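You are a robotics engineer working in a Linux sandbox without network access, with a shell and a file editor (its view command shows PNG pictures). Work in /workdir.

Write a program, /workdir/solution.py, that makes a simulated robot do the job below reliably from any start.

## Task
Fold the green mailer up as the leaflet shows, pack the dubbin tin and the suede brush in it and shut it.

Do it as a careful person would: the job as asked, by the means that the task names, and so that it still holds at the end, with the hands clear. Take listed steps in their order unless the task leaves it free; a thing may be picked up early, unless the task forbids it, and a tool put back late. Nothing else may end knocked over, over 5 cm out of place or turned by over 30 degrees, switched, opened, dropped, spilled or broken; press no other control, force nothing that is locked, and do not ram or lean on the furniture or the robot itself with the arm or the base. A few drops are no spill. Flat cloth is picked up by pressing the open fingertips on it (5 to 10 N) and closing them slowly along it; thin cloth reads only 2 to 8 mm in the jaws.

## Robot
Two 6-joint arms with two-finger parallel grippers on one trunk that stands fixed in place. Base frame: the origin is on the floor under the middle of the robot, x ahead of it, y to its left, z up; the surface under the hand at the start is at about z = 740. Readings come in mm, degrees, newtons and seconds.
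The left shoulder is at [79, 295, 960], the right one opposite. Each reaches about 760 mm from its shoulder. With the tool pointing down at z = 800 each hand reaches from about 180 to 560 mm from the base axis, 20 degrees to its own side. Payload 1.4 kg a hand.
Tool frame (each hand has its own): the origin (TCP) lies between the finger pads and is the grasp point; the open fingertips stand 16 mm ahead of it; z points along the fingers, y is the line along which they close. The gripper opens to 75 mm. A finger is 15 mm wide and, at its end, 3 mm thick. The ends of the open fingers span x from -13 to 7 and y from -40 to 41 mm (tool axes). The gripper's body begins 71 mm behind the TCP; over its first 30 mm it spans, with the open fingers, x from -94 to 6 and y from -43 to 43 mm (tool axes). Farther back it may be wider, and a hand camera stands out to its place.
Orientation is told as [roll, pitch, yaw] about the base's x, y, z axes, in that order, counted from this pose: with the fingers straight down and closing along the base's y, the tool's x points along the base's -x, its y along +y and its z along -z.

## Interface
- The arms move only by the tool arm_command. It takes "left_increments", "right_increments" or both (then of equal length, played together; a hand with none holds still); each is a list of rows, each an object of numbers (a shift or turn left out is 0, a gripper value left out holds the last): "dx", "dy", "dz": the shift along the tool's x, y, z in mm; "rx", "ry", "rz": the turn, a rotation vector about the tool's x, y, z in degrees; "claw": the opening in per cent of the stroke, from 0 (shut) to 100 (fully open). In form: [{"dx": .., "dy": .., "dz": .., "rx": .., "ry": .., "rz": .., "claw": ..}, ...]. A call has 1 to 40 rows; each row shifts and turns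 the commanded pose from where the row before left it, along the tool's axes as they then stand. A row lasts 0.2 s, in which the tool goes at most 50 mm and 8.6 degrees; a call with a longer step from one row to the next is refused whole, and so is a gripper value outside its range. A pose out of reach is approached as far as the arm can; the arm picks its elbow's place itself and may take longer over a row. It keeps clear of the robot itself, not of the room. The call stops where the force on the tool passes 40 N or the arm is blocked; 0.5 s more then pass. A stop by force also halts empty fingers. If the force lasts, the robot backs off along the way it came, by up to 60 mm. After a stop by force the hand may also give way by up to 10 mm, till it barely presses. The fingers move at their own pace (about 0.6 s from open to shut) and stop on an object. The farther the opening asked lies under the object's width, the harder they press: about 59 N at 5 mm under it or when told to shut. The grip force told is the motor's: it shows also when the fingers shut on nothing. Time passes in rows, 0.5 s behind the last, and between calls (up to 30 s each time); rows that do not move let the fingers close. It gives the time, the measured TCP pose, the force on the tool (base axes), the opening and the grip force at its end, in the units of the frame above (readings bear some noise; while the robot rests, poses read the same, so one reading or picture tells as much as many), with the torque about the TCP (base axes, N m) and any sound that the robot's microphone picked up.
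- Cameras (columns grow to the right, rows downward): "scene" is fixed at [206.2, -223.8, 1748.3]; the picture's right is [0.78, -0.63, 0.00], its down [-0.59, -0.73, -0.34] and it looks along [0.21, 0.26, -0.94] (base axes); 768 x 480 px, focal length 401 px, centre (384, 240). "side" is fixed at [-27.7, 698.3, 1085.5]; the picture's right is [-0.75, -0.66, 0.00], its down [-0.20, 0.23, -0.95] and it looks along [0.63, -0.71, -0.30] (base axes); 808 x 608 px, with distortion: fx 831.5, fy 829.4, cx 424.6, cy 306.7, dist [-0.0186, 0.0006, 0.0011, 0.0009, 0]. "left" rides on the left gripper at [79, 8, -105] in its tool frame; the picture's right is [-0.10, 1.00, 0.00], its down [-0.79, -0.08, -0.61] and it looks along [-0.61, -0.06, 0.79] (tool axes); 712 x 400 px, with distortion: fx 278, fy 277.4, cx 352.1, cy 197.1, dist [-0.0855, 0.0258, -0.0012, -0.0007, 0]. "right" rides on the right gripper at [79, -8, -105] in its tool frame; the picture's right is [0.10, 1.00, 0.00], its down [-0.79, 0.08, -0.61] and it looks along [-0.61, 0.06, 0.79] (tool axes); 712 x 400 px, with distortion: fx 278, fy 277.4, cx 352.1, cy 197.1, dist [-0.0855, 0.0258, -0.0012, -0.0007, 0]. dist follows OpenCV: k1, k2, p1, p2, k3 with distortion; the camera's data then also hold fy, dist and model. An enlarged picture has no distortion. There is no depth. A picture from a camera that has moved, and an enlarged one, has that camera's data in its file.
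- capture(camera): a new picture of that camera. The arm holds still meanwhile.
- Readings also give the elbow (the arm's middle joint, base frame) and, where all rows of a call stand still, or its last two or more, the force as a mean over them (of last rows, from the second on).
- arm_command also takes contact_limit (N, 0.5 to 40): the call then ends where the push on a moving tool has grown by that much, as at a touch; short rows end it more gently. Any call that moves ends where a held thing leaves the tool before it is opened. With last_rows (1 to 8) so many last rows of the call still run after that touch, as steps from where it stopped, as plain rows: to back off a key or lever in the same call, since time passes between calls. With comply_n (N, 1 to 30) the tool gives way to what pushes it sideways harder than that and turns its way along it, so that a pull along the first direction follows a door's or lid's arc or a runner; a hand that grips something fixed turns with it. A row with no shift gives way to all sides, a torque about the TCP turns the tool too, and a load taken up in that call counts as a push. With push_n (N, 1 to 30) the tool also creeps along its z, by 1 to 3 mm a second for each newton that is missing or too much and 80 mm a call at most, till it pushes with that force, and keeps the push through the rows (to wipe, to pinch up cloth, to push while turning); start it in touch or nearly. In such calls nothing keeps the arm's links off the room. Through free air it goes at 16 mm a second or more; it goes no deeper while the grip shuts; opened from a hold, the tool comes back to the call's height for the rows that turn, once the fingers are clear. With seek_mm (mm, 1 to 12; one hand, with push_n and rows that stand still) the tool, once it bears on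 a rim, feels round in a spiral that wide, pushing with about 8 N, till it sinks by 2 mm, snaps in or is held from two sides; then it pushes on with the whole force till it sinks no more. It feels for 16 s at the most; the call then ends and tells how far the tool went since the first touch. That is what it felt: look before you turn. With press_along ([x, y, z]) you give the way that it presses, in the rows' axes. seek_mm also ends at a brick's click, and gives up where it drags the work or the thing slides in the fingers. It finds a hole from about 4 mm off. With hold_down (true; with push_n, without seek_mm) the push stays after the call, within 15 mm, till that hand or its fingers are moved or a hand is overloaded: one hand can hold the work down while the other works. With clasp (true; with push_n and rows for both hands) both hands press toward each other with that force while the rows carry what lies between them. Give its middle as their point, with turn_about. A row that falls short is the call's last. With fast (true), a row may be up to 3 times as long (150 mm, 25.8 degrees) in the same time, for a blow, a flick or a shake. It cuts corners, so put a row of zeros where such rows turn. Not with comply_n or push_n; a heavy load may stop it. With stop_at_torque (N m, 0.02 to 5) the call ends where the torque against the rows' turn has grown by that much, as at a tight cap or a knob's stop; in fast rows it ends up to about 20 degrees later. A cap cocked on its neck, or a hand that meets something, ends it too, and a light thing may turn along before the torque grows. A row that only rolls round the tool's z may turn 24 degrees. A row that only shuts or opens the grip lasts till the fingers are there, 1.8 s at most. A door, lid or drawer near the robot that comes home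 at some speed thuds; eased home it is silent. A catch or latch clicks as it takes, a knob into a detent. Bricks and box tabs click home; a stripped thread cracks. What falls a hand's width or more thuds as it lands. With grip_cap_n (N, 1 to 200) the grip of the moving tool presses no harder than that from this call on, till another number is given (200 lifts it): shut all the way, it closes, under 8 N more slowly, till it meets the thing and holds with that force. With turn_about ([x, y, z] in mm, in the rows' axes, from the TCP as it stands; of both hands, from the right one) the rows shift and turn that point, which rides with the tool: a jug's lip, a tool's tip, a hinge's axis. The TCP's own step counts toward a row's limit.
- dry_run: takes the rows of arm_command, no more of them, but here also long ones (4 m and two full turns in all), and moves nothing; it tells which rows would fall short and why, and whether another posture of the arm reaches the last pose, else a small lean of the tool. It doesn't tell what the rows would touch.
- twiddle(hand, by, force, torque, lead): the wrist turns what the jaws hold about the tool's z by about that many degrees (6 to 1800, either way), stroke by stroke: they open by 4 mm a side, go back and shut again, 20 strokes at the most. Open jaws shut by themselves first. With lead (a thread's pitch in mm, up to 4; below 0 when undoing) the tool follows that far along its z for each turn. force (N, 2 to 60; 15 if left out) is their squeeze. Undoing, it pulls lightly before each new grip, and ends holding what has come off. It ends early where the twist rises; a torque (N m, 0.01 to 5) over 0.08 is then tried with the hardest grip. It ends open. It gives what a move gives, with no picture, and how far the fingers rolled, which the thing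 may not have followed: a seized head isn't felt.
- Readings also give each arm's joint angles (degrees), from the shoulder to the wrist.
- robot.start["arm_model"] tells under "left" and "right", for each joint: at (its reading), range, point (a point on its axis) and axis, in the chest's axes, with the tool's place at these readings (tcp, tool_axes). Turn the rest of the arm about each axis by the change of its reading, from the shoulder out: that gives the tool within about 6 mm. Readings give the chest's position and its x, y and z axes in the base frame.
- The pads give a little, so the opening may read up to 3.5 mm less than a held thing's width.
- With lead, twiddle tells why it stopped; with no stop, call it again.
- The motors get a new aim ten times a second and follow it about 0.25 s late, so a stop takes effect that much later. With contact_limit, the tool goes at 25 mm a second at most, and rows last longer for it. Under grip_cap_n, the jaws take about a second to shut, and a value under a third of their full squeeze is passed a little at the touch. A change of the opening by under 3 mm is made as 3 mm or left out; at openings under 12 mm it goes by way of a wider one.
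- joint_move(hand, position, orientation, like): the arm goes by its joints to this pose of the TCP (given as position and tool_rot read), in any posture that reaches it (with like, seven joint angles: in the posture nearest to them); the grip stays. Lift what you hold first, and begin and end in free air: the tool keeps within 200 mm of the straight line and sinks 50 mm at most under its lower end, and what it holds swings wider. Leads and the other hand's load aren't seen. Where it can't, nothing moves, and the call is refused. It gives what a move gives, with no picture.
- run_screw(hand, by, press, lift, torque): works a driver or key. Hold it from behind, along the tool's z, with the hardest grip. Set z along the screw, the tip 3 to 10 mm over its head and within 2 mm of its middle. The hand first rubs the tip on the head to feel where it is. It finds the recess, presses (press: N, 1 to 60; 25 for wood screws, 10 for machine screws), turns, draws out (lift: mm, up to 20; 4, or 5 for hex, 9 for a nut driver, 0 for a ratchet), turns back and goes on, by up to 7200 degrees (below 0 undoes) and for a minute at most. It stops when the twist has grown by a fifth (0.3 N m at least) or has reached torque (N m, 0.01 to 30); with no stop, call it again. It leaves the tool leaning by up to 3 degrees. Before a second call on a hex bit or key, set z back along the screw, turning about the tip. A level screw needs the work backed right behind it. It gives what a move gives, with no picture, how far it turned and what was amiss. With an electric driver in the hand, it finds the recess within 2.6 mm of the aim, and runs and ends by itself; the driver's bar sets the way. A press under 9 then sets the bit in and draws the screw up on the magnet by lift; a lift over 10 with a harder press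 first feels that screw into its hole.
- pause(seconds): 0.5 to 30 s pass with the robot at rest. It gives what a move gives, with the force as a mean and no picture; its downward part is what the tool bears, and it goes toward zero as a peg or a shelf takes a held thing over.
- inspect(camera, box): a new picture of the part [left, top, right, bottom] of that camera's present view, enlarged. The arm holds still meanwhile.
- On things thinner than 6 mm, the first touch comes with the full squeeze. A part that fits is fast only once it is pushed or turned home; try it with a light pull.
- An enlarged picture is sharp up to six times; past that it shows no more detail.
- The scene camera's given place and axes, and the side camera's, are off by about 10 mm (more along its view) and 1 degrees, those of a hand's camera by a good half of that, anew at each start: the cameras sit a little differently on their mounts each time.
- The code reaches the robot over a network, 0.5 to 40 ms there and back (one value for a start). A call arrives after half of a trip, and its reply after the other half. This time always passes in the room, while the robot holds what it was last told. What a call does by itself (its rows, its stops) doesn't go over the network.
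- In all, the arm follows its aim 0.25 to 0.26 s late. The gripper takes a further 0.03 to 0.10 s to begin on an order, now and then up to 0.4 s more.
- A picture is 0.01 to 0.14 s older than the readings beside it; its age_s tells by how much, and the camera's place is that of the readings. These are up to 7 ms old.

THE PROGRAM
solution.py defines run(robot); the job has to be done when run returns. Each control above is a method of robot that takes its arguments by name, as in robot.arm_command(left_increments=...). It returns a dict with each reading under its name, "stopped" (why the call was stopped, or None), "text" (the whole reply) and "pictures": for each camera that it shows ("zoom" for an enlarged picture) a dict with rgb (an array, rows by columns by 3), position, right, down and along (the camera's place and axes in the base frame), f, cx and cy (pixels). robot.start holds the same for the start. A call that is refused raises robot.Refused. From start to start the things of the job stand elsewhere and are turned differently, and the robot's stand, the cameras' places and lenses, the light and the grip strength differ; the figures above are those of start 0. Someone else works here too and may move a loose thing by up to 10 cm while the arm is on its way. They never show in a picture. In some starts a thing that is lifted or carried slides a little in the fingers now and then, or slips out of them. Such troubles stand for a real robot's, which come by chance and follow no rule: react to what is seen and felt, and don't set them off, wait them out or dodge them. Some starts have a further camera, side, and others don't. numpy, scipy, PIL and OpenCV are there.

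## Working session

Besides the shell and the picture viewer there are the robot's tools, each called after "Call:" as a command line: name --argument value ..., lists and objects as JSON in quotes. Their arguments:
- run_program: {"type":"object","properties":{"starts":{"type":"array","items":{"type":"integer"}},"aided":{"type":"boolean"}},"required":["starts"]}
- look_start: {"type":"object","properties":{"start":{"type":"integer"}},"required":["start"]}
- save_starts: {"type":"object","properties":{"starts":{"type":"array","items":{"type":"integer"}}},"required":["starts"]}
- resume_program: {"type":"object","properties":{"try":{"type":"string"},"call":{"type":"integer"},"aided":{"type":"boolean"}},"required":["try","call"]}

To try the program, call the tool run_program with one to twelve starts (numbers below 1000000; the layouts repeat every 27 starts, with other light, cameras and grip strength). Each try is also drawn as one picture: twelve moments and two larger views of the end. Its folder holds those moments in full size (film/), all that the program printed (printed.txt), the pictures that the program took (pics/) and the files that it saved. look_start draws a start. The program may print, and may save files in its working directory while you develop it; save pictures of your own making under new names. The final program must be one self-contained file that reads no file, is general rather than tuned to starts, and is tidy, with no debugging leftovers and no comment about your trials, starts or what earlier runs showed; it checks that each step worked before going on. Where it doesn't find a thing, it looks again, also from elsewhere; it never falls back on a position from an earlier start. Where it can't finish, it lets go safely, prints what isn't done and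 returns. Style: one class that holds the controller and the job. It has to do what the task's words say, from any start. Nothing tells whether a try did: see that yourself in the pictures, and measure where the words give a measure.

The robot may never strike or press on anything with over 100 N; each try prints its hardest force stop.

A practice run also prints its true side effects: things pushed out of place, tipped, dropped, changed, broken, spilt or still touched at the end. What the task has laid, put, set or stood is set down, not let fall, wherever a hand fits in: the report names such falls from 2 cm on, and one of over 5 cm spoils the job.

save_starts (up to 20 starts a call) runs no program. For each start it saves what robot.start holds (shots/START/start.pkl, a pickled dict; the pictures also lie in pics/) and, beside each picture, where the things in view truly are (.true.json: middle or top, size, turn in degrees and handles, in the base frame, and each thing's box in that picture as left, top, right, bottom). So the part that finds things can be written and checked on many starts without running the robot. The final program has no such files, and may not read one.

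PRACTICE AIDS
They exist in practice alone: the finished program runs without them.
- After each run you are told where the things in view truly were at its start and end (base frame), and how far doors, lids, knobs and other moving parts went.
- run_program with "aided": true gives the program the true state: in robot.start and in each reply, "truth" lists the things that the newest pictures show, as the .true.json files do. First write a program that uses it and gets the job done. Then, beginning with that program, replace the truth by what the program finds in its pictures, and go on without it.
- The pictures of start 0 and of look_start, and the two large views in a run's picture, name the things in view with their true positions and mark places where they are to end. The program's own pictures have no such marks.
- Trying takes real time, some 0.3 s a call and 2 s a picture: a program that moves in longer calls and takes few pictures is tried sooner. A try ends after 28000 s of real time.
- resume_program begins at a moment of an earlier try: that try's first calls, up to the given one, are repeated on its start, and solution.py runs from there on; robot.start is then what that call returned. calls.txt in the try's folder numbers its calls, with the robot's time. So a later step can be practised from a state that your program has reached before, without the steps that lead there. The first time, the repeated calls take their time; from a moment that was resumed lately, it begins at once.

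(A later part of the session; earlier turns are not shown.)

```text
truly, at the start (base frame, mm): green mailer middle [534.0, 54.0, 741.0], turned 115.0 degrees; dubbin tin middle [502.0, 359.0, 750.0], turned 91.0 degrees; green mailer inside top [530.0, 52.0, 743.0], turned 115.0 degrees; suede brush middle [398.0, -181.0, 752.0], turned -105.0 degrees; green mailer right inner wall middle [463.0, 206.0, 741.0], turned to 0.0 degrees (shut 90.0, open 0.0); green mailer right wall top middle [475.0, 181.0, 741.0], turned to 0.0 degrees (shut 90.0, open 0.0); green mailer right back ear middle [419.0, 119.0, 741.0], turned to 0.0 degrees (shut 90.0, open 0.0); green mailer right outer wall middle [487.0, 156.0, 741.0], turned to -0.0 degrees (shut 90.0, open 0.0); green mailer tuck flap middle [328.0, -42.0, 741.0], turned to -0.0 degrees (shut 90.0, open 0.0); green mailer right lid wing middle [353.0, 74.0, 741.0], turned to 0.0 degrees (shut 90.0, open 0.0); green mailer left lid wing middle [432.0, -98.0, 741.0], turned to 0.0 degrees (shut 90.0, open 0.0); green mailer right front ear middle [558.0, 184.0, 741.0], turned to -0.0 degrees (shut 90.0, open 0.0); green mailer lid middle [394.0, -11.0, 741.0], turned to -0.0 degrees (shut 90.0, open 0.0); green mailer back wall middle [463.0, 21.0, 741.0], turned to -0.0 degrees (shut 90.0, open 0.0); green mailer left back ear middle [510.0, -77.0, 741.0], turned to 0.0 degrees (shut 90.0, open 0.0); green mailer front wall middle [605.0, 86.0, 741.0], turned to 0.0 degrees (shut 90.0, open 0.0)
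truly, at the end (base frame, mm): green mailer middle [442.0, -11.0, 741.0], turned 1.0 degrees; dubbin tin middle [409.0, -16.0, 753.0], turned 162.0 degrees; green mailer inside top [442.0, -7.0, 743.0], turned 1.0 degrees; suede brush middle [468.0, -8.0, 755.0], turned -92.0 degrees; boot stud middle [508.0, -550.0, 870.0], turned -90.0 degrees; scrap tray middle [460.0, -415.0, 752.0], turned -90.0 degrees; worn stud middle [552.0, -550.0, 866.0], turned -90.0 degrees; green mailer left front ear middle [357.0, -43.0, 765.0], turned to 89.5 degrees (shut 90.0, open 0.0); green mailer front wall middle [443.0, -65.0, 766.0], turned to 89.4 degrees (shut 90.0, open 0.0); green mailer tuck flap middle [443.0, -62.0, 765.0], turned to 88.0 degrees (shut 90.0, open 0.0); green mailer back wall middle [441.0, 42.0, 766.0], turned to 91.1 degrees (shut 90.0, open 0.0); green mailer left back ear middle [357.0, 18.0, 764.0], turned to 89.5 degrees (shut 90.0, open 0.0); green mailer left wall top middle [357.0, -12.0, 791.0], turned to 80.9 degrees (shut 90.0, open 0.0); green mailer left outer wall middle [354.0, -12.0, 766.0], turned to 89.5 degrees (shut 90.0, open 0.0); green mailer left lid wing middle [369.0, -12.0, 771.0], turned to 102.0 degrees (shut 90.0, open 0.0); green mailer left inner wall middle [361.0, -12.0, 768.0], turned to 98.2 degrees (shut 90.0, open 0.0)
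truly, parts that move: green mailer right inner wall turns from 90 (shut) to 0 (open) degrees: 0 at the start, 0 to 110.2 on the way, 93.1 at the end; green mailer right wall top turns from 90 (shut) to 0 (open) degrees: 0 at the start, 0 to 88.5 on the way, 86.1 at the end; green mailer right back ear turns from 90 (shut) to 0 (open) degrees: 0 at the start, -10.8 to 140.6 on the way, 89.5 at the end; green mailer right outer wall turns from 90 (shut) to 0 (open) degrees: -0 at the start, -0 to 90.6 on the way, 89.4 at the end; green mailer tuck flap turns from 90 (shut) to 0 (open) degrees: -0 at the start, -16 to 118.5 on the way, 88 at the end; green mailer right lid wing turns from 90 (shut) to 0 (open) degrees: 0 at the start, 0 to 172 on the way, 102 at the end; green mailer left lid wing turns from 90 (shut) to 0 (open) degrees: 0 at the start, 0 to 172 on the way, 102 at the end; green mailer right front ear turns from 90 (shut) to 0 (open) degrees: -0 at the start, -29.1 to 158 on the way, 89.4 at the end

start 24: the program ran to its end; ended at 1541 s after 919 calls; force stops 0; side effects: none; picture: runs/089_start24/film.png
truly, at the start (base frame, mm): green mailer middle [382.0, -163.0, 741.0], turned -75.0 degrees; dubbin tin middle [288.0, 195.0, 750.0], turned -170.0 degrees; green mailer inside top [386.0, -162.0, 743.0], turned -75.0 degrees; suede brush middle [364.0, -394.0, 752.0], turned -99.0 degrees; green mailer left inner wall middle [338.0, 0.0, 741.0], turned to 0.0 degrees (shut 90.0, open 0.0); green mailer right front ear middle [337.0, -287.0, 741.0], turned to -0.0 degrees (shut 90.0, open 0.0); green mailer left wall top middle [345.0, -27.0, 741.0], turned to 0.0 degrees (shut 90.0, open 0.0); green mailer left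 front ear middle [280.0, -78.0, 741.0], turned to -0.0 degrees (shut 90.0, open 0.0); green mailer right inner wall middle [426.0, -325.0, 741.0], turned to 0.0 degrees (shut 90.0, open 0.0); green mailer left outer wall middle [353.0, -54.0, 741.0], turned to -0.0 degrees (shut 90.0, open 0.0); green mailer right wall top middle [419.0, -299.0, 741.0], turned to 0.0 degrees (shut 90.0, open 0.0); green mailer right outer wall middle [412.0, -272.0, 741.0], turned to -0.0 degrees (shut 90.0, open 0.0); green mailer left back ear middle [428.0, -38.0, 741.0], turned to 0.0 degrees (shut 90.0, open 0.0); green mailer front wall middle [307.0, -183.0, 741.0], turned to 0.0 degrees (shut 90.0, open 0.0); scrap tray middle [360.0, -565.0, 752.0], turned -90.0 degrees; green mailer right back ear middle [485.0, -247.0, 741.0], turned to 0.0 degrees (shut 90.0, open 0.0)
truly, at the end (base frame, mm): green mailer middle [435.0, -2.0, 741.0], turned -1.0 degrees; dubbin tin middle [398.0, -18.0, 753.0], turned -15.0 degrees; green mailer inside top [435.0, 2.0, 743.0], turned -1.0 degrees; suede brush middle [459.0, -1.0, 755.0], turned 86.0 degrees; scrap tray middle [360.0, -565.0, 752.0], turned -90.0 degrees; boot stud middle [408.0, -700.0, 870.0], turned -90.0 degrees; worn stud middle [452.0, -700.0, 866.0], turned -90.0 degrees; green mailer back wall middle [436.0, 51.0, 766.0], turned to 91.1 degrees (shut 90.0, open 0.0); green mailer front wall middle [433.0, -56.0, 766.0], turned to 89.4 degrees (shut 90.0, open 0.0); green mailer left back ear middle [350.0, 30.0, 764.0], turned to 89.5 degrees (shut 90.0, open 0.0); green mailer tuck flap middle [434.0, -53.0, 765.0], turned to 87.9 degrees (shut 90.0, open 0.0); green mailer left front ear middle [349.0, -31.0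, 765.0], turned to 89.5 degrees (shut 90.0, open 0.0); green mailer left wall top middle [349.0, 0.0, 791.0], turned to 80.3 degrees (shut 90.0, open 0.0); green mailer left lid wing middle [361.0, 0.0, 771.0], turned to 102.2 degrees (shut 90.0, open 0.0); green mailer left outer wall middle [346.0, 0.0, 766.0], turned to 89.5 degrees (shut 90.0, open 0.0); green mailer left inner wall middle [353.0, 0.0, 768.0], turned to 98.7 degrees (shut 90.0, open 0.0)
truly, parts that move: green mailer left inner wall turns from 90 (shut) to 0 (open) degrees: 0 at the start, 0 to 106.5 on the way, 98.7 at the end; green mailer right front ear turns from 90 (shut) to 0 (open) degrees: -0 at the start, -29.5 to 160.6 on the way, 89.5 at the end; green mailer left wall top turns from 90 (shut) to 0 (open) degrees: 0 at the start, 0 to 99.4 on the way, 80.3 at the end; green mailer left front ear turns from 90 (shut) to 0 (open) degrees: -0 at the start, -29.5 to 157.2 on the way, 89.5 at the end; green mailer right inner wall turns from 90 (shut) to 0 (open) degrees: 0 at the start, 0 to 110.9 on the way, 98.7 at the end; green mailer left outer wall turns from 90 (shut) to 0 (open) degrees: -0 at the start, -0 to 90.6 on the way, 89.5 at the end; green mailer right wall top turns from 90 (shut) to 0 (open) degrees: 0 at the start, 0 to 98.5 on the way, 80.4 at the end; green mailer right outer wall turns from 90 (shut) to 0 (open) degrees: -0 at the start, -0 to 90.6 on the way, 89.5 at the end

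start 22: the program ran to its end; ended at 1612 s after 955 calls; force stops 3, the hardest at 48 N; side effects: none; picture: runs/089_start22/film.png
truly, at the start (base frame, mm): green mailer middle [520.0, -183.0, 741.0], turned 61.0 degrees; dubbin tin middle [460.0, 161.0, 750.0], turned -26.0 degrees; green mailer inside top [516.0, -181.0, 743.0], turned 61.0 degrees; suede brush middle [380.0, -391.0, 752.0], turned -115.0 degrees; green mailer left lid wing middle [338.0, -189.0, 741.0], turned to 0.0 degrees (shut 90.0, open 0.0); green mailer left back ear middle [400.0, -240.0, 741.0], turned to 0.0 degrees (shut 90.0, open 0.0); green mailer left inner wall middle [438.0, -330.0, 741.0], turned to 0.0 degrees (shut 90.0, open 0.0); green mailer left wall top middle [451.0, -306.0, 741.0], turned to 0.0 degrees (shut 90.0, open 0.0); green mailer left outer wall middle [465.0, -281.0, 741.0], turned to -0.0 degrees (shut 90.0, open 0.0); green mailer lid middle [385.0, -107.0, 741.0], turned to -0.0 degrees (shut 90.0, open 0.0); green mailer back wall middle [451.0, -145.0, 741.0], turned to -0.0 degrees (shut 90.0, open 0.0); green mailer tuck flap middle [321.0, -72.0, 741.0], turned to -0.0 degrees (shut 90.0, open 0.0); green mailer left front ear middle [534.0, -314.0, 741.0], turned to -0.0 degrees (shut 90.0, open 0.0); scrap tray middle [410.0, -565.0, 752.0], turned -90.0 degrees; green mailer front wall middle [588.0, -220.0, 741.0], turned to 0.0 degrees (shut 90.0, open 0.0); green mailer right lid wing middle [430.0, -24.0, 741.0], turned to 0.0 degrees (shut 90.0, open 0.0)
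truly, at the end (base frame, mm): green mailer middle [454.0, 25.0, 741.0], turned 5.0 degrees; dubbin tin middle [422.0, 17.0, 753.0], turned 81.0 degrees; green mailer inside top [453.0, 29.0, 743.0], turned 5.0 degrees; suede brush middle [483.0, 30.0, 755.0], turned -80.0 degrees; scrap tray middle [410.0, -565.0, 752.0], turned -90.0 degrees; boot stud middle [458.0, -700.0, 870.0], turned -90.0 degrees; worn stud middle [502.0, -700.0, 866.0], turned -90.0 degrees; green mailer back wall middle [449.0, 77.0, 766.0], turned to 91.1 degrees (shut 90.0, open 0.0); green mailer left back ear middle [366.0, 46.0, 764.0], turned to 89.5 degrees (shut 90.0, open 0.0); green mailer left wall top middle [369.0, 16.0, 791.0], turned to 80.3 degrees (shut 90.0, open 0.0); green mailer left lid wing middle [381.0, 18.0, 771.0], turned to 102.2 degrees (shut 90.0, open 0.0); green mailer left inner wall middle [373.0, 17.0, 768.0], turned to 98.8 degrees (shut 90.0, open 0.0); green mailer left outer wall middle [366.0, 16.0, 766.0], turned to 89.5 degrees (shut 90.0, open 0.0); green mailer lid middle [454.0, 25.0, 788.0], turned to 91.5 degrees (shut 90.0, open 0.0); green mailer left front ear middle [372.0, -14.0, 765.0], turned to 89.5 degrees (shut 90.0, open 0.0); green mailer front wall middle [459.0, -29.0, 766.0], turned to 89.4 degrees (shut 90.0, open 0.0)
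truly, parts that move: green mailer left lid wing turns from 90 (shut) to 0 (open) degrees: 0 at the start, 0 to 172 on the way, 102.2 at the end; green mailer left back ear turns from 90 (shut) to 0 (open) degrees: 0 at the start, -23.8 to 150.1 on the way, 89.5 at the end; green mailer left inner wall turns from 90 (shut) to 0 (open) degrees: 0 at the start, 0 to 110.4 on the way, 98.8 at the end; green mailer left wall top turns from 90 (shut) to 0 (open) degrees: 0 at the start, 0 to 99.3 on the way, 80.3 at the end; green mailer left outer wall turns from 90 (shut) to 0 (open) degrees: -0 at the start, -0 to 90.6 on the way, 89.5 at the end; green mailer lid turns from 90 (shut) to 0 (open) degrees: -0 at the start, -23.9 to 91.5 on the way, 91.5 at the end; green mailer back wall turns from 90 (shut) to 0 (open) degrees: -0 at the start, -0.4 to 146.3 on the way, 91.1 at the end; green mailer tuck flap turns from 90 (shut) to 0 (open) degrees: -0 at the start, -15 to 116.2 on the way, 87.9 at the end

start 26: the program ran to its end; ended at 1630 s after 996 calls; force stops 0; side effects: none; picture: runs/089_start26/film.png
truly, at the start (base frame, mm): green mailer middle [428.0, 93.0, 741.0], turned -41.0 degrees; dubbin tin middle [424.0, 408.0, 750.0], turned 121.0 degrees; green mailer inside top [430.0, 96.0, 743.0], turned -41.0 degrees; suede brush middle [330.0, -187.0, 752.0], turned 165.0 degrees; green mailer left inner wall middle [301.0, 203.0, 741.0], turned to 0.0 degrees (shut 90.0, open 0.0); green mailer left wall top middle [322.0, 185.0, 741.0], turned to 0.0 degrees (shut 90.0, open 0.0); green mailer front wall middle [377.0, 34.0, 741.0], turned to 0.0 degrees (shut 90.0, open 0.0); green mailer left outer wall middle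 [343.0, 167.0, 741.0], turned to -0.0 degrees (shut 90.0, open 0.0); green mailer left front ear middle [296.0, 106.0, 741.0], turned to -0.0 degrees (shut 90.0, open 0.0); green mailer left back ear middle [397.0, 222.0, 741.0], turned to 0.0 degrees (shut 90.0, open 0.0); green mailer right front ear middle [459.0, -36.0, 741.0], turned to -0.0 degrees (shut 90.0, open 0.0); green mailer back wall middle [479.0, 152.0, 741.0], turned to -0.0 degrees (shut 90.0, open 0.0); green mailer left lid wing middle [459.0, 272.0, 741.0], turned to 0.0 degrees (shut 90.0, open 0.0); green mailer right outer wall middle [513.0, 19.0, 741.0], turned to -0.0 degrees (shut 90.0, open 0.0); green mailer right wall top middle [534.0, 0.0, 741.0], turned to 0.0 degrees (shut 90.0, open 0.0); green mailer lid middle [529.0, 209.0, 741.0], turned to -0.0 degrees (shut 90.0, open 0.0)
truly, at the end (base frame, mm): green mailer middle [441.0, -1.0, 741.0], turned 3.0 degrees; dubbin tin middle [401.0, -10.0, 753.0], turned -161.0 degrees; green mailer inside top [441.0, 3.0, 743.0], turned 3.0 degrees; suede brush middle [461.0, 2.0, 755.0], turned -92.0 degrees; boot stud middle [458.0, -500.0, 870.0], turned -90.0 degrees; worn stud middle [502.0, -500.0, 866.0], turned -90.0 degrees; scrap tray middle [410.0, -365.0, 752.0], turned -90.0 degrees; green mailer left front ear middle [358.0, -35.0, 765.0], turned to 89.5 degrees (shut 90.0, open 0.0); green mailer front wall middle [444.0, -55.0, 766.0], turned to 89.4 degrees (shut 90.0, open 0.0); green mailer tuck flap middle [444.0, -52.0, 765.0], turned to 87.9 degrees (shut 90.0, open 0.0); green mailer back wall middle [439.0, 52.0, 766.0], turned to 91.1 degrees (shut 90.0, open 0.0); green mailer left back ear middle [355.0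, 25.0, 764.0], turned to 89.5 degrees (shut 90.0, open 0.0); green mailer left wall top middle [356.0, -5.0, 791.0], turned to 81.0 degrees (shut 90.0, open 0.0); green mailer left outer wall middle [353.0, -5.0, 766.0], turned to 89.5 degrees (shut 90.0, open 0.0); green mailer left lid wing middle [368.0, -4.0, 771.0], turned to 100.8 degrees (shut 90.0, open 0.0); green mailer left inner wall middle [360.0, -5.0, 768.0], turned to 98.1 degrees (shut 90.0, open 0.0)
truly, parts that move: green mailer left inner wall turns from 90 (shut) to 0 (open) degrees: 0 at the start, 0 to 106.2 on the way, 98.1 at the end; green mailer left wall top turns from 90 (shut) to 0 (open) degrees: 0 at the start, 0 to 98.8 on the way, 81 at the end; green mailer front wall turns from 90 (shut) to 0 (open) degrees: 0 at the start, 0 to 146.9 on the way, 89.4 at the end; green mailer left outer wall turns from 90 (shut) to 0 (open) degrees: -0 at the start, -0 to 90.6 on the way, 89.5 at the end; green mailer left front ear turns from 90 (shut) to 0 (open) degrees: -0 at the start, -29 to 158.7 on the way, 89.5 at the end; green mailer left back ear turns from 90 (shut) to 0 (open) degrees: 0 at the start, -20.9 to 141.8 on the way, 89.5 at the end; green mailer right front ear turns from 90 (shut) to 0 (open) degrees: -0 at the start, -29 to 141.1 on the way, 89.5 at the end; green mailer back wall turns from 90 (shut) to 0 (open) degrees: -0 at the start, -0.4 to 145.3 on the way, 91.1 at the end

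start 7: the program ran to its end; ended at 1350 s after 789 calls; force stops 0; side effects: none; picture: runs/089_start7/film.png
truly, at the start (base frame, mm): green mailer middle [534.0, 79.0, 741.0], turned 55.0 degrees; dubbin tin middle [557.0, 266.0, 750.0], turned 29.0 degrees; green mailer inside top [530.0, 82.0, 743.0], turned 55.0 degrees; suede brush middle [499.0, -259.0, 752.0], turned 17.0 degrees; green mailer left inner wall middle [437.0, -58.0, 741.0], turned to 0.0 degrees (shut 90.0, open 0.0); green mailer left wall top middle [453.0, -36.0, 741.0], turned to 0.0 degrees (shut 90.0, open 0.0); green mailer left back ear middle [409.0, 35.0, 741.0], turned to 0.0 degrees (shut 90.0, open 0.0); green mailer left outer wall middle [469.0, -13.0, 741.0], turned to -0.0 degrees (shut 90.0, open 0.0); green mailer left lid wing middle [352.0, 91.0, 741.0], turned to 0.0 degrees (shut 90.0, open 0.0); green mailer left front ear middle [535.0, -53.0, 741.0], turned to -0.0 degrees (shut 90.0, open 0.0); green mailer back wall middle [470.0, 124.0, 741.0], turned to -0.0 degrees (shut 90.0, open 0.0); green mailer lid middle [407.0, 168.0, 741.0], turned to -0.0 degrees (shut 90.0, open 0.0); green mailer tuck flap middle [347.0, 210.0, 741.0], turned to -0.0 degrees (shut 90.0, open 0.0); green mailer front wall middle [597.0, 35.0, 741.0], turned to 0.0 degrees (shut 90.0, open 0.0); green mailer right lid wing middle [460.0, 246.0, 741.0], turned to 0.0 degrees (shut 90.0, open 0.0); green mailer right back ear middle [533.0, 212.0, 741.0], turned to 0.0 degrees (shut 90.0, open 0.0)
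truly, at the end (base frame, mm): green mailer middle [436.0, 2.0, 741.0], turned 3.0 degrees; dubbin tin middle [406.0, -10.0, 753.0], turned 119.0 degrees; green mailer inside top [436.0, 6.0, 743.0], turned 3.0 degrees; suede brush middle [464.0, 7.0, 755.0], turned 96.0 degrees; scrap tray middle [460.0, -465.0, 752.0], turned -90.0 degrees; boot stud middle [508.0, -600.0, 870.0], turned -90.0 degrees; worn stud middle [552.0, -600.0, 866.0], turned -90.0 degrees; green mailer back wall middle [433.0, 55.0, 766.0], turned to 91.1 degrees (shut 90.0, open 0.0); green mailer left front ear middle [353.0, -34.0, 765.0], turned to 89.5 degrees (shut 90.0, open 0.0); green mailer front wall middle [439.0, -52.0, 766.0], turned to 89.4 degrees (shut 90.0, open 0.0); green mailer tuck flap middle [439.0, -49.0, 765.0], turned to 87.9 degrees (shut 90.0, open 0.0); green mailer left back ear middle [349.0, 27.0, 764.0], turned to 89.5 degrees (shut 90.0, open 0.0); green mailer left wall top middle [351.0, -3.0, 791.0], turned to 80.3 degrees (shut 90.0, open 0.0); green mailer left outer wall middle [348.0, -3.0, 766.0], turned to 89.5 degrees (shut 90.0, open 0.0); green mailer left lid wing middle [363.0, -2.0, 771.0], turned to 102.3 degrees (shut 90.0, open 0.0); green mailer left inner wall middle [355.0, -3.0, 768.0], turned to 98.7 degrees (shut 90.0, open 0.0)
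truly, parts that move: green mailer left inner wall turns from 90 (shut) to 0 (open) degrees: 0 at the start, 0 to 106.8 on the way, 98.7 at the end; green mailer left wall top turns from 90 (shut) to 0 (open) degrees: 0 at the start, 0 to 98.9 on the way, 80.3 at the end; green mailer left back ear turns from 90 (shut) to 0 (open) degrees: 0 at the start, -23.4 to 140.7 on the way, 89.5 at the end; green mailer left outer wall turns from 90 (shut) to 0 (open) degrees: -0 at the start, -0 to 90.6 on the way, 89.5 at the end; green mailer left lid wing turns from 90 (shut) to 0 (open) degrees: 0 at the start, 0 to 172 on the way, 102.3 at the end; green mailer left front ear turns from 90 (shut) to 0 (open) degrees: -0 at the start, -32.3 to 154.7 on the way, 89.5 at the end; green mailer back wall turns from 90 (shut) to 0 (open) degrees: -0 at the start, -0.3 to 146.2 on the way, 91.1 at the end; green mailer lid turns from 90 (shut) to 0 (open) degrees: -0 at the start, -24.8 to 91.5 on the way, 91.5 at the end

start 9: the program ran to its end; ended at 1646 s after 934 calls; force stops 0; side effects: none; picture: runs/089_start9/film.png
truly, at the start (base frame, mm): green mailer middle [351.0, 6.0, 741.0], turned -82.0 degrees; dubbin tin middle [469.0, 288.0, 750.0], turned 106.0 degrees; green mailer inside top [355.0, 6.0, 743.0], turned -82.0 degrees; suede brush middle [564.0, -205.0, 752.0], turned 164.0 degrees; boot stud middle [458.0, -600.0, 870.0], turned -90.0 degrees; worn stud middle [502.0, -600.0, 866.0], turned -90.0 degrees; green mailer left wall top middle [331.0, 145.0, 741.0], turned to 0.0 degrees (shut 90.0, open 0.0); green mailer left inner wall middle [327.0, 172.0, 741.0], turned to 0.0 degrees (shut 90.0, open 0.0); green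 mailer left outer wall middle [335.0, 118.0, 741.0], turned to -0.0 degrees (shut 90.0, open 0.0); green mailer left back ear middle [412.0, 124.0, 741.0], turned to 0.0 degrees (shut 90.0, open 0.0); scrap tray middle [410.0, -465.0, 752.0], turned -90.0 degrees; green mailer left front ear middle [260.0, 102.0, 741.0], turned to -0.0 degrees (shut 90.0, open 0.0); green mailer left lid wing middle [492.0, 121.0, 741.0], turned to 0.0 degrees (shut 90.0, open 0.0); green mailer back wall middle [429.0, 17.0, 741.0], turned to -0.0 degrees (shut 90.0, open 0.0); green mailer front wall middle [274.0, -5.0, 741.0], turned to 0.0 degrees (shut 90.0, open 0.0); green mailer lid middle [504.0, 28.0, 741.0], turned to -0.0 degrees (shut 90.0, open 0.0)
truly, at the end (base frame, mm): green mailer middle [431.0, 15.0, 741.0], turned 3.0 degrees; dubbin tin middle [399.0, -9.0, 753.0], turned -168.0 degrees; green mailer inside top [431.0, 19.0, 743.0], turned 3.0 degrees; suede brush middle [454.0, 17.0, 755.0], turned -77.0 degrees; scrap tray middle [410.0, -465.0, 752.0], turned -90.0 degrees; boot stud middle [458.0, -600.0, 870.0], turned -90.0 degrees; worn stud middle [502.0, -600.0, 866.0], turned -90.0 degrees; green mailer back wall middle [428.0, 68.0, 766.0], turned to 91.1 degrees (shut 90.0, open 0.0); green mailer left back ear middle [345.0, 39.0, 764.0], turned to 89.5 degrees (shut 90.0, open 0.0); green mailer left front ear middle [348.0, -21.0, 765.0], turned to 89.5 degrees (shut 90.0, open 0.0); green mailer front wall middle [435.0, -39.0, 766.0], turned to 89.4 degrees (shut 90.0, open 0.0); green mailer left wall top middle [346.0, 10.0, 791.0], turned to 80.6 degrees (shut 90.0, open 0.0); green mailer tuck flap middle [435.0, -36.0, 765.0], turned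 to 88.0 degrees (shut 90.0, open 0.0); green mailer left lid wing middle [358.0, 10.0, 771.0], turned to 102.1 degrees (shut 90.0, open 0.0); green mailer left inner wall middle [350.0, 10.0, 768.0], turned to 98.4 degrees (shut 90.0, open 0.0); green mailer left outer wall middle [343.0, 9.0, 766.0], turned to 89.5 degrees (shut 90.0, open 0.0)
truly, parts that move: green mailer left wall top turns from 90 (shut) to 0 (open) degrees: 0 at the start, 0 to 99.5 on the way, 80.6 at the end; green mailer left inner wall turns from 90 (shut) to 0 (open) degrees: 0 at the start, 0 to 106.7 on the way, 98.4 at the end; green mailer left outer wall turns from 90 (shut) to 0 (open) degrees: -0 at the start, -0 to 90.5 on the way, 89.5 at the end; green mailer left back ear turns from 90 (shut) to 0 (open) degrees: 0 at the start, -26.9 to 138.6 on the way, 89.5 at the end; green mailer left front ear turns from 90 (shut) to 0 (open) degrees: -0 at the start, -27.9 to 150.6 on the way, 89.5 at the end; green mailer left lid wing turns from 90 (shut) to 0 (open) degrees: 0 at the start, 0 to 172 on the way, 102.1 at the end; green mailer back wall turns from 90 (shut) to 0 (open) degrees: -0 at the start, -0.6 to 147.3 on the way, 91.1 at the end; green mailer front wall turns from 90 (shut) to 0 (open) degrees: 0 at the start, 0 to 146.7 on the way, 89.4 at the end

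start 25: the program ran to its end; ended at 1705 s after 943 calls; force stops 0; side effects: none; picture: runs/089_start25/film.png
truly, at the start (base frame, mm): green mailer middle [389.0, -166.0, 741.0], turned -31.0 degrees; dubbin tin middle [628.0, 278.0, 750.0], turned -144.0 degrees; green mailer inside top [391.0, -162.0, 743.0], turned -31.0 degrees; suede brush middle [340.0, -330.0, 752.0], turned -101.0 degrees; green mailer left back ear middle [337.0, -44.0, 741.0], turned to 0.0 degrees (shut 90.0, open 0.0); green mailer left inner wall middle [245.0, -79.0, 741.0], turned to -0.0 degrees (shut 90.0, open 0.0); green mailer left lid wing middle [389.0, 17.0, 741.0], turned to 0.0 degrees (shut 90.0, open 0.0); green mailer left wall top middle [269.0, -93.0, 741.0], turned to -0.0 degrees (shut 90.0, open 0.0); green mailer left outer wall middle [293.0, -107.0, 741.0], turned to -0.0 degrees (shut 90.0, open 0.0); green mailer front wall middle [349.0, -232.0, 741.0], turned to 0.0 degrees (shut 90.0, open 0.0); green mailer left front ear middle [257.0, -175.0, 741.0], turned to -0.0 degrees (shut 90.0, open 0.0); green mailer back wall middle [430.0, -99.0, 741.0], turned to -0.0 degrees (shut 90.0, open 0.0); green mailer lid middle [469.0, -33.0, 741.0], turned to -0.0 degrees (shut 90.0, open 0.0); green mailer right front ear middle [442.0, -287.0, 741.0], turned to -0.0 degrees (shut 90.0, open 0.0); green mailer tuck flap middle [507.0, 29.0, 741.0], turned to -0.0 degrees (shut 90.0, open 0.0); green mailer right outer wall middle [486.0, -224.0, 741.0], turned to -0.0 degrees (shut 90.0, open 0.0)
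truly, at the end (base frame, mm): green mailer middle [443.0, 18.0, 741.0], turned 4.0 degrees; dubbin tin middle [411.0, 17.0, 753.0], turned -50.0 degrees; green mailer inside top [443.0, 22.0, 743.0], turned 4.0 degrees; suede brush middle [462.0, 22.0, 755.0], turned -54.0 degrees; scrap tray middle [410.0, -465.0, 752.0], turned -90.0 degrees; boot stud middle [458.0, -600.0, 870.0], turned -90.0 degrees; worn stud middle [502.0, -600.0, 866.0], turned -90.0 degrees; green mailer back wall middle [439.0, 71.0, 766.0], turned to 91.1 degrees (shut 90.0, open 0.0); green mailer left back ear middle [356.0, 42.0, 764.0], turned to 89.5 degrees (shut 90.0, open 0.0); green mailer left wall top middle [358.0, 12.0, 791.0], turned to 80.0 degrees (shut 90.0, open 0.0); green mailer left lid wing middle [370.0, 13.0, 771.0], turned to 102.3 degrees (shut 90.0, open 0.0); green mailer left inner wall middle [362.0, 12.0, 768.0], turned to 99.0 degrees (shut 90.0, open 0.0); green mailer left outer wall middle [355.0, 11.0, 766.0], turned to 89.5 degrees (shut 90.0, open 0.0); green mailer lid middle [443.0, 19.0, 788.0], turned to 91.5 degrees (shut 90.0, open 0.0); green mailer left front ear middle [360.0, -19.0, 765.0], turned to 89.5 degrees (shut 90.0, open 0.0); green mailer front wall middle [447.0, -36.0, 766.0], turned to 89.4 degrees (shut 90.0, open 0.0)
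truly, parts that move: green mailer left back ear turns from 90 (shut) to 0 (open) degrees: 0 at the start, -27.8 to 146 on the way, 89.5 at the end; green mailer left inner wall turns from 90 (shut) to 0 (open) degrees: -0 at the start, -0 to 110.5 on the way, 99 at the end; green mailer left lid wing turns from 90 (shut) to 0 (open) degrees: 0 at the start, 0 to 172 on the way, 102.3 at the end; green mailer left wall top turns from 90 (shut) to 0 (open) degrees: -0 at the start, -0 to 98.5 on the way, 80 at the end; green mailer left outer wall turns from 90 (shut) to 0 (open) degrees: -0 at the start, -0 to 90.6 on the way, 89.5 at the end; green mailer front wall turns from 90 (shut) to 0 (open) degrees: 0 at the start, 0 to 147.4 on the way, 89.4 at the end; green mailer left front ear turns from 90 (shut) to 0 (open) degrees: -0 at the start, -31.2 to 157 on the way, 89.5 at the end; green mailer back wall turns from 90 (shut) to 0 (open) degrees: -0 at the start, -0.3 to 148.1 on the way, 91.1 at the end
```

```bash
cd /workdir && ls runs | tail -12 && grep -v '^ ' runs/089_start20/log.txt | cut -c1-200 && cat lg.sh
```

```text
088_start6
088_start9
089_start0
089_start11
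089_start20
089_start22
089_start24
089_start25
089_start26
089_start5
089_start7
089_start9
BEARINGS edge 344.0 end 384.0 hub [444. -12.] desk [445. -12.] berth [444.   0.   0.] mount [-3.8 -4.8  5.7] [11.9 -5.5 -1.4] err [ 0.1 -1.2  2.2 -2.9 -0.2  2.8 -0.3 -2.6  3.9 -4.8  0.2 -1.3]
#0 t24.0 [M=483,79,-71] -> set the tin aside
#1 t56.6 [M=483,79,-71] -> set the brush aside
#2 t75.6 [M=483,79,-71] -> slide the blank to where it can be turned
#3 t103.9 [M=408,-111,-66] -> set the brush aside
!! set the brush aside: the right hand was stopped
!! Not done: could not set the brush aside (the brush cannot be found); the steps after that are left undone.
END t159 calls 119 wall 144
# lg.sh run[_startN] [from-step to-step]  : summary, or the detail of steps
if [ -z "$2" ]; then for R in $(ls -d runs/$1*); do echo $R; grep -v '^  ' $R/log.txt | grep -v '^ fit.*q0.[7-9][0-9/]* dM([-0-9 .]*)  *\(THOROUGH [a-zA-Z,]*\)\? *[0-9.]*s$' | cut -c1-200; done
else R=$(ls -d runs/$1* | head -1); awk -v a="$2" -v b="${3:-$2}" '/^#/{k=substr($1,2)+0; s=1} (s&&k>=a&&k<=b)||(!s&&a<0)' $R/log.txt | grep -v ' retire .*|[ ]*$' | sed 's/ *$//; s/ |$//' | cut -c1-200; fi
```

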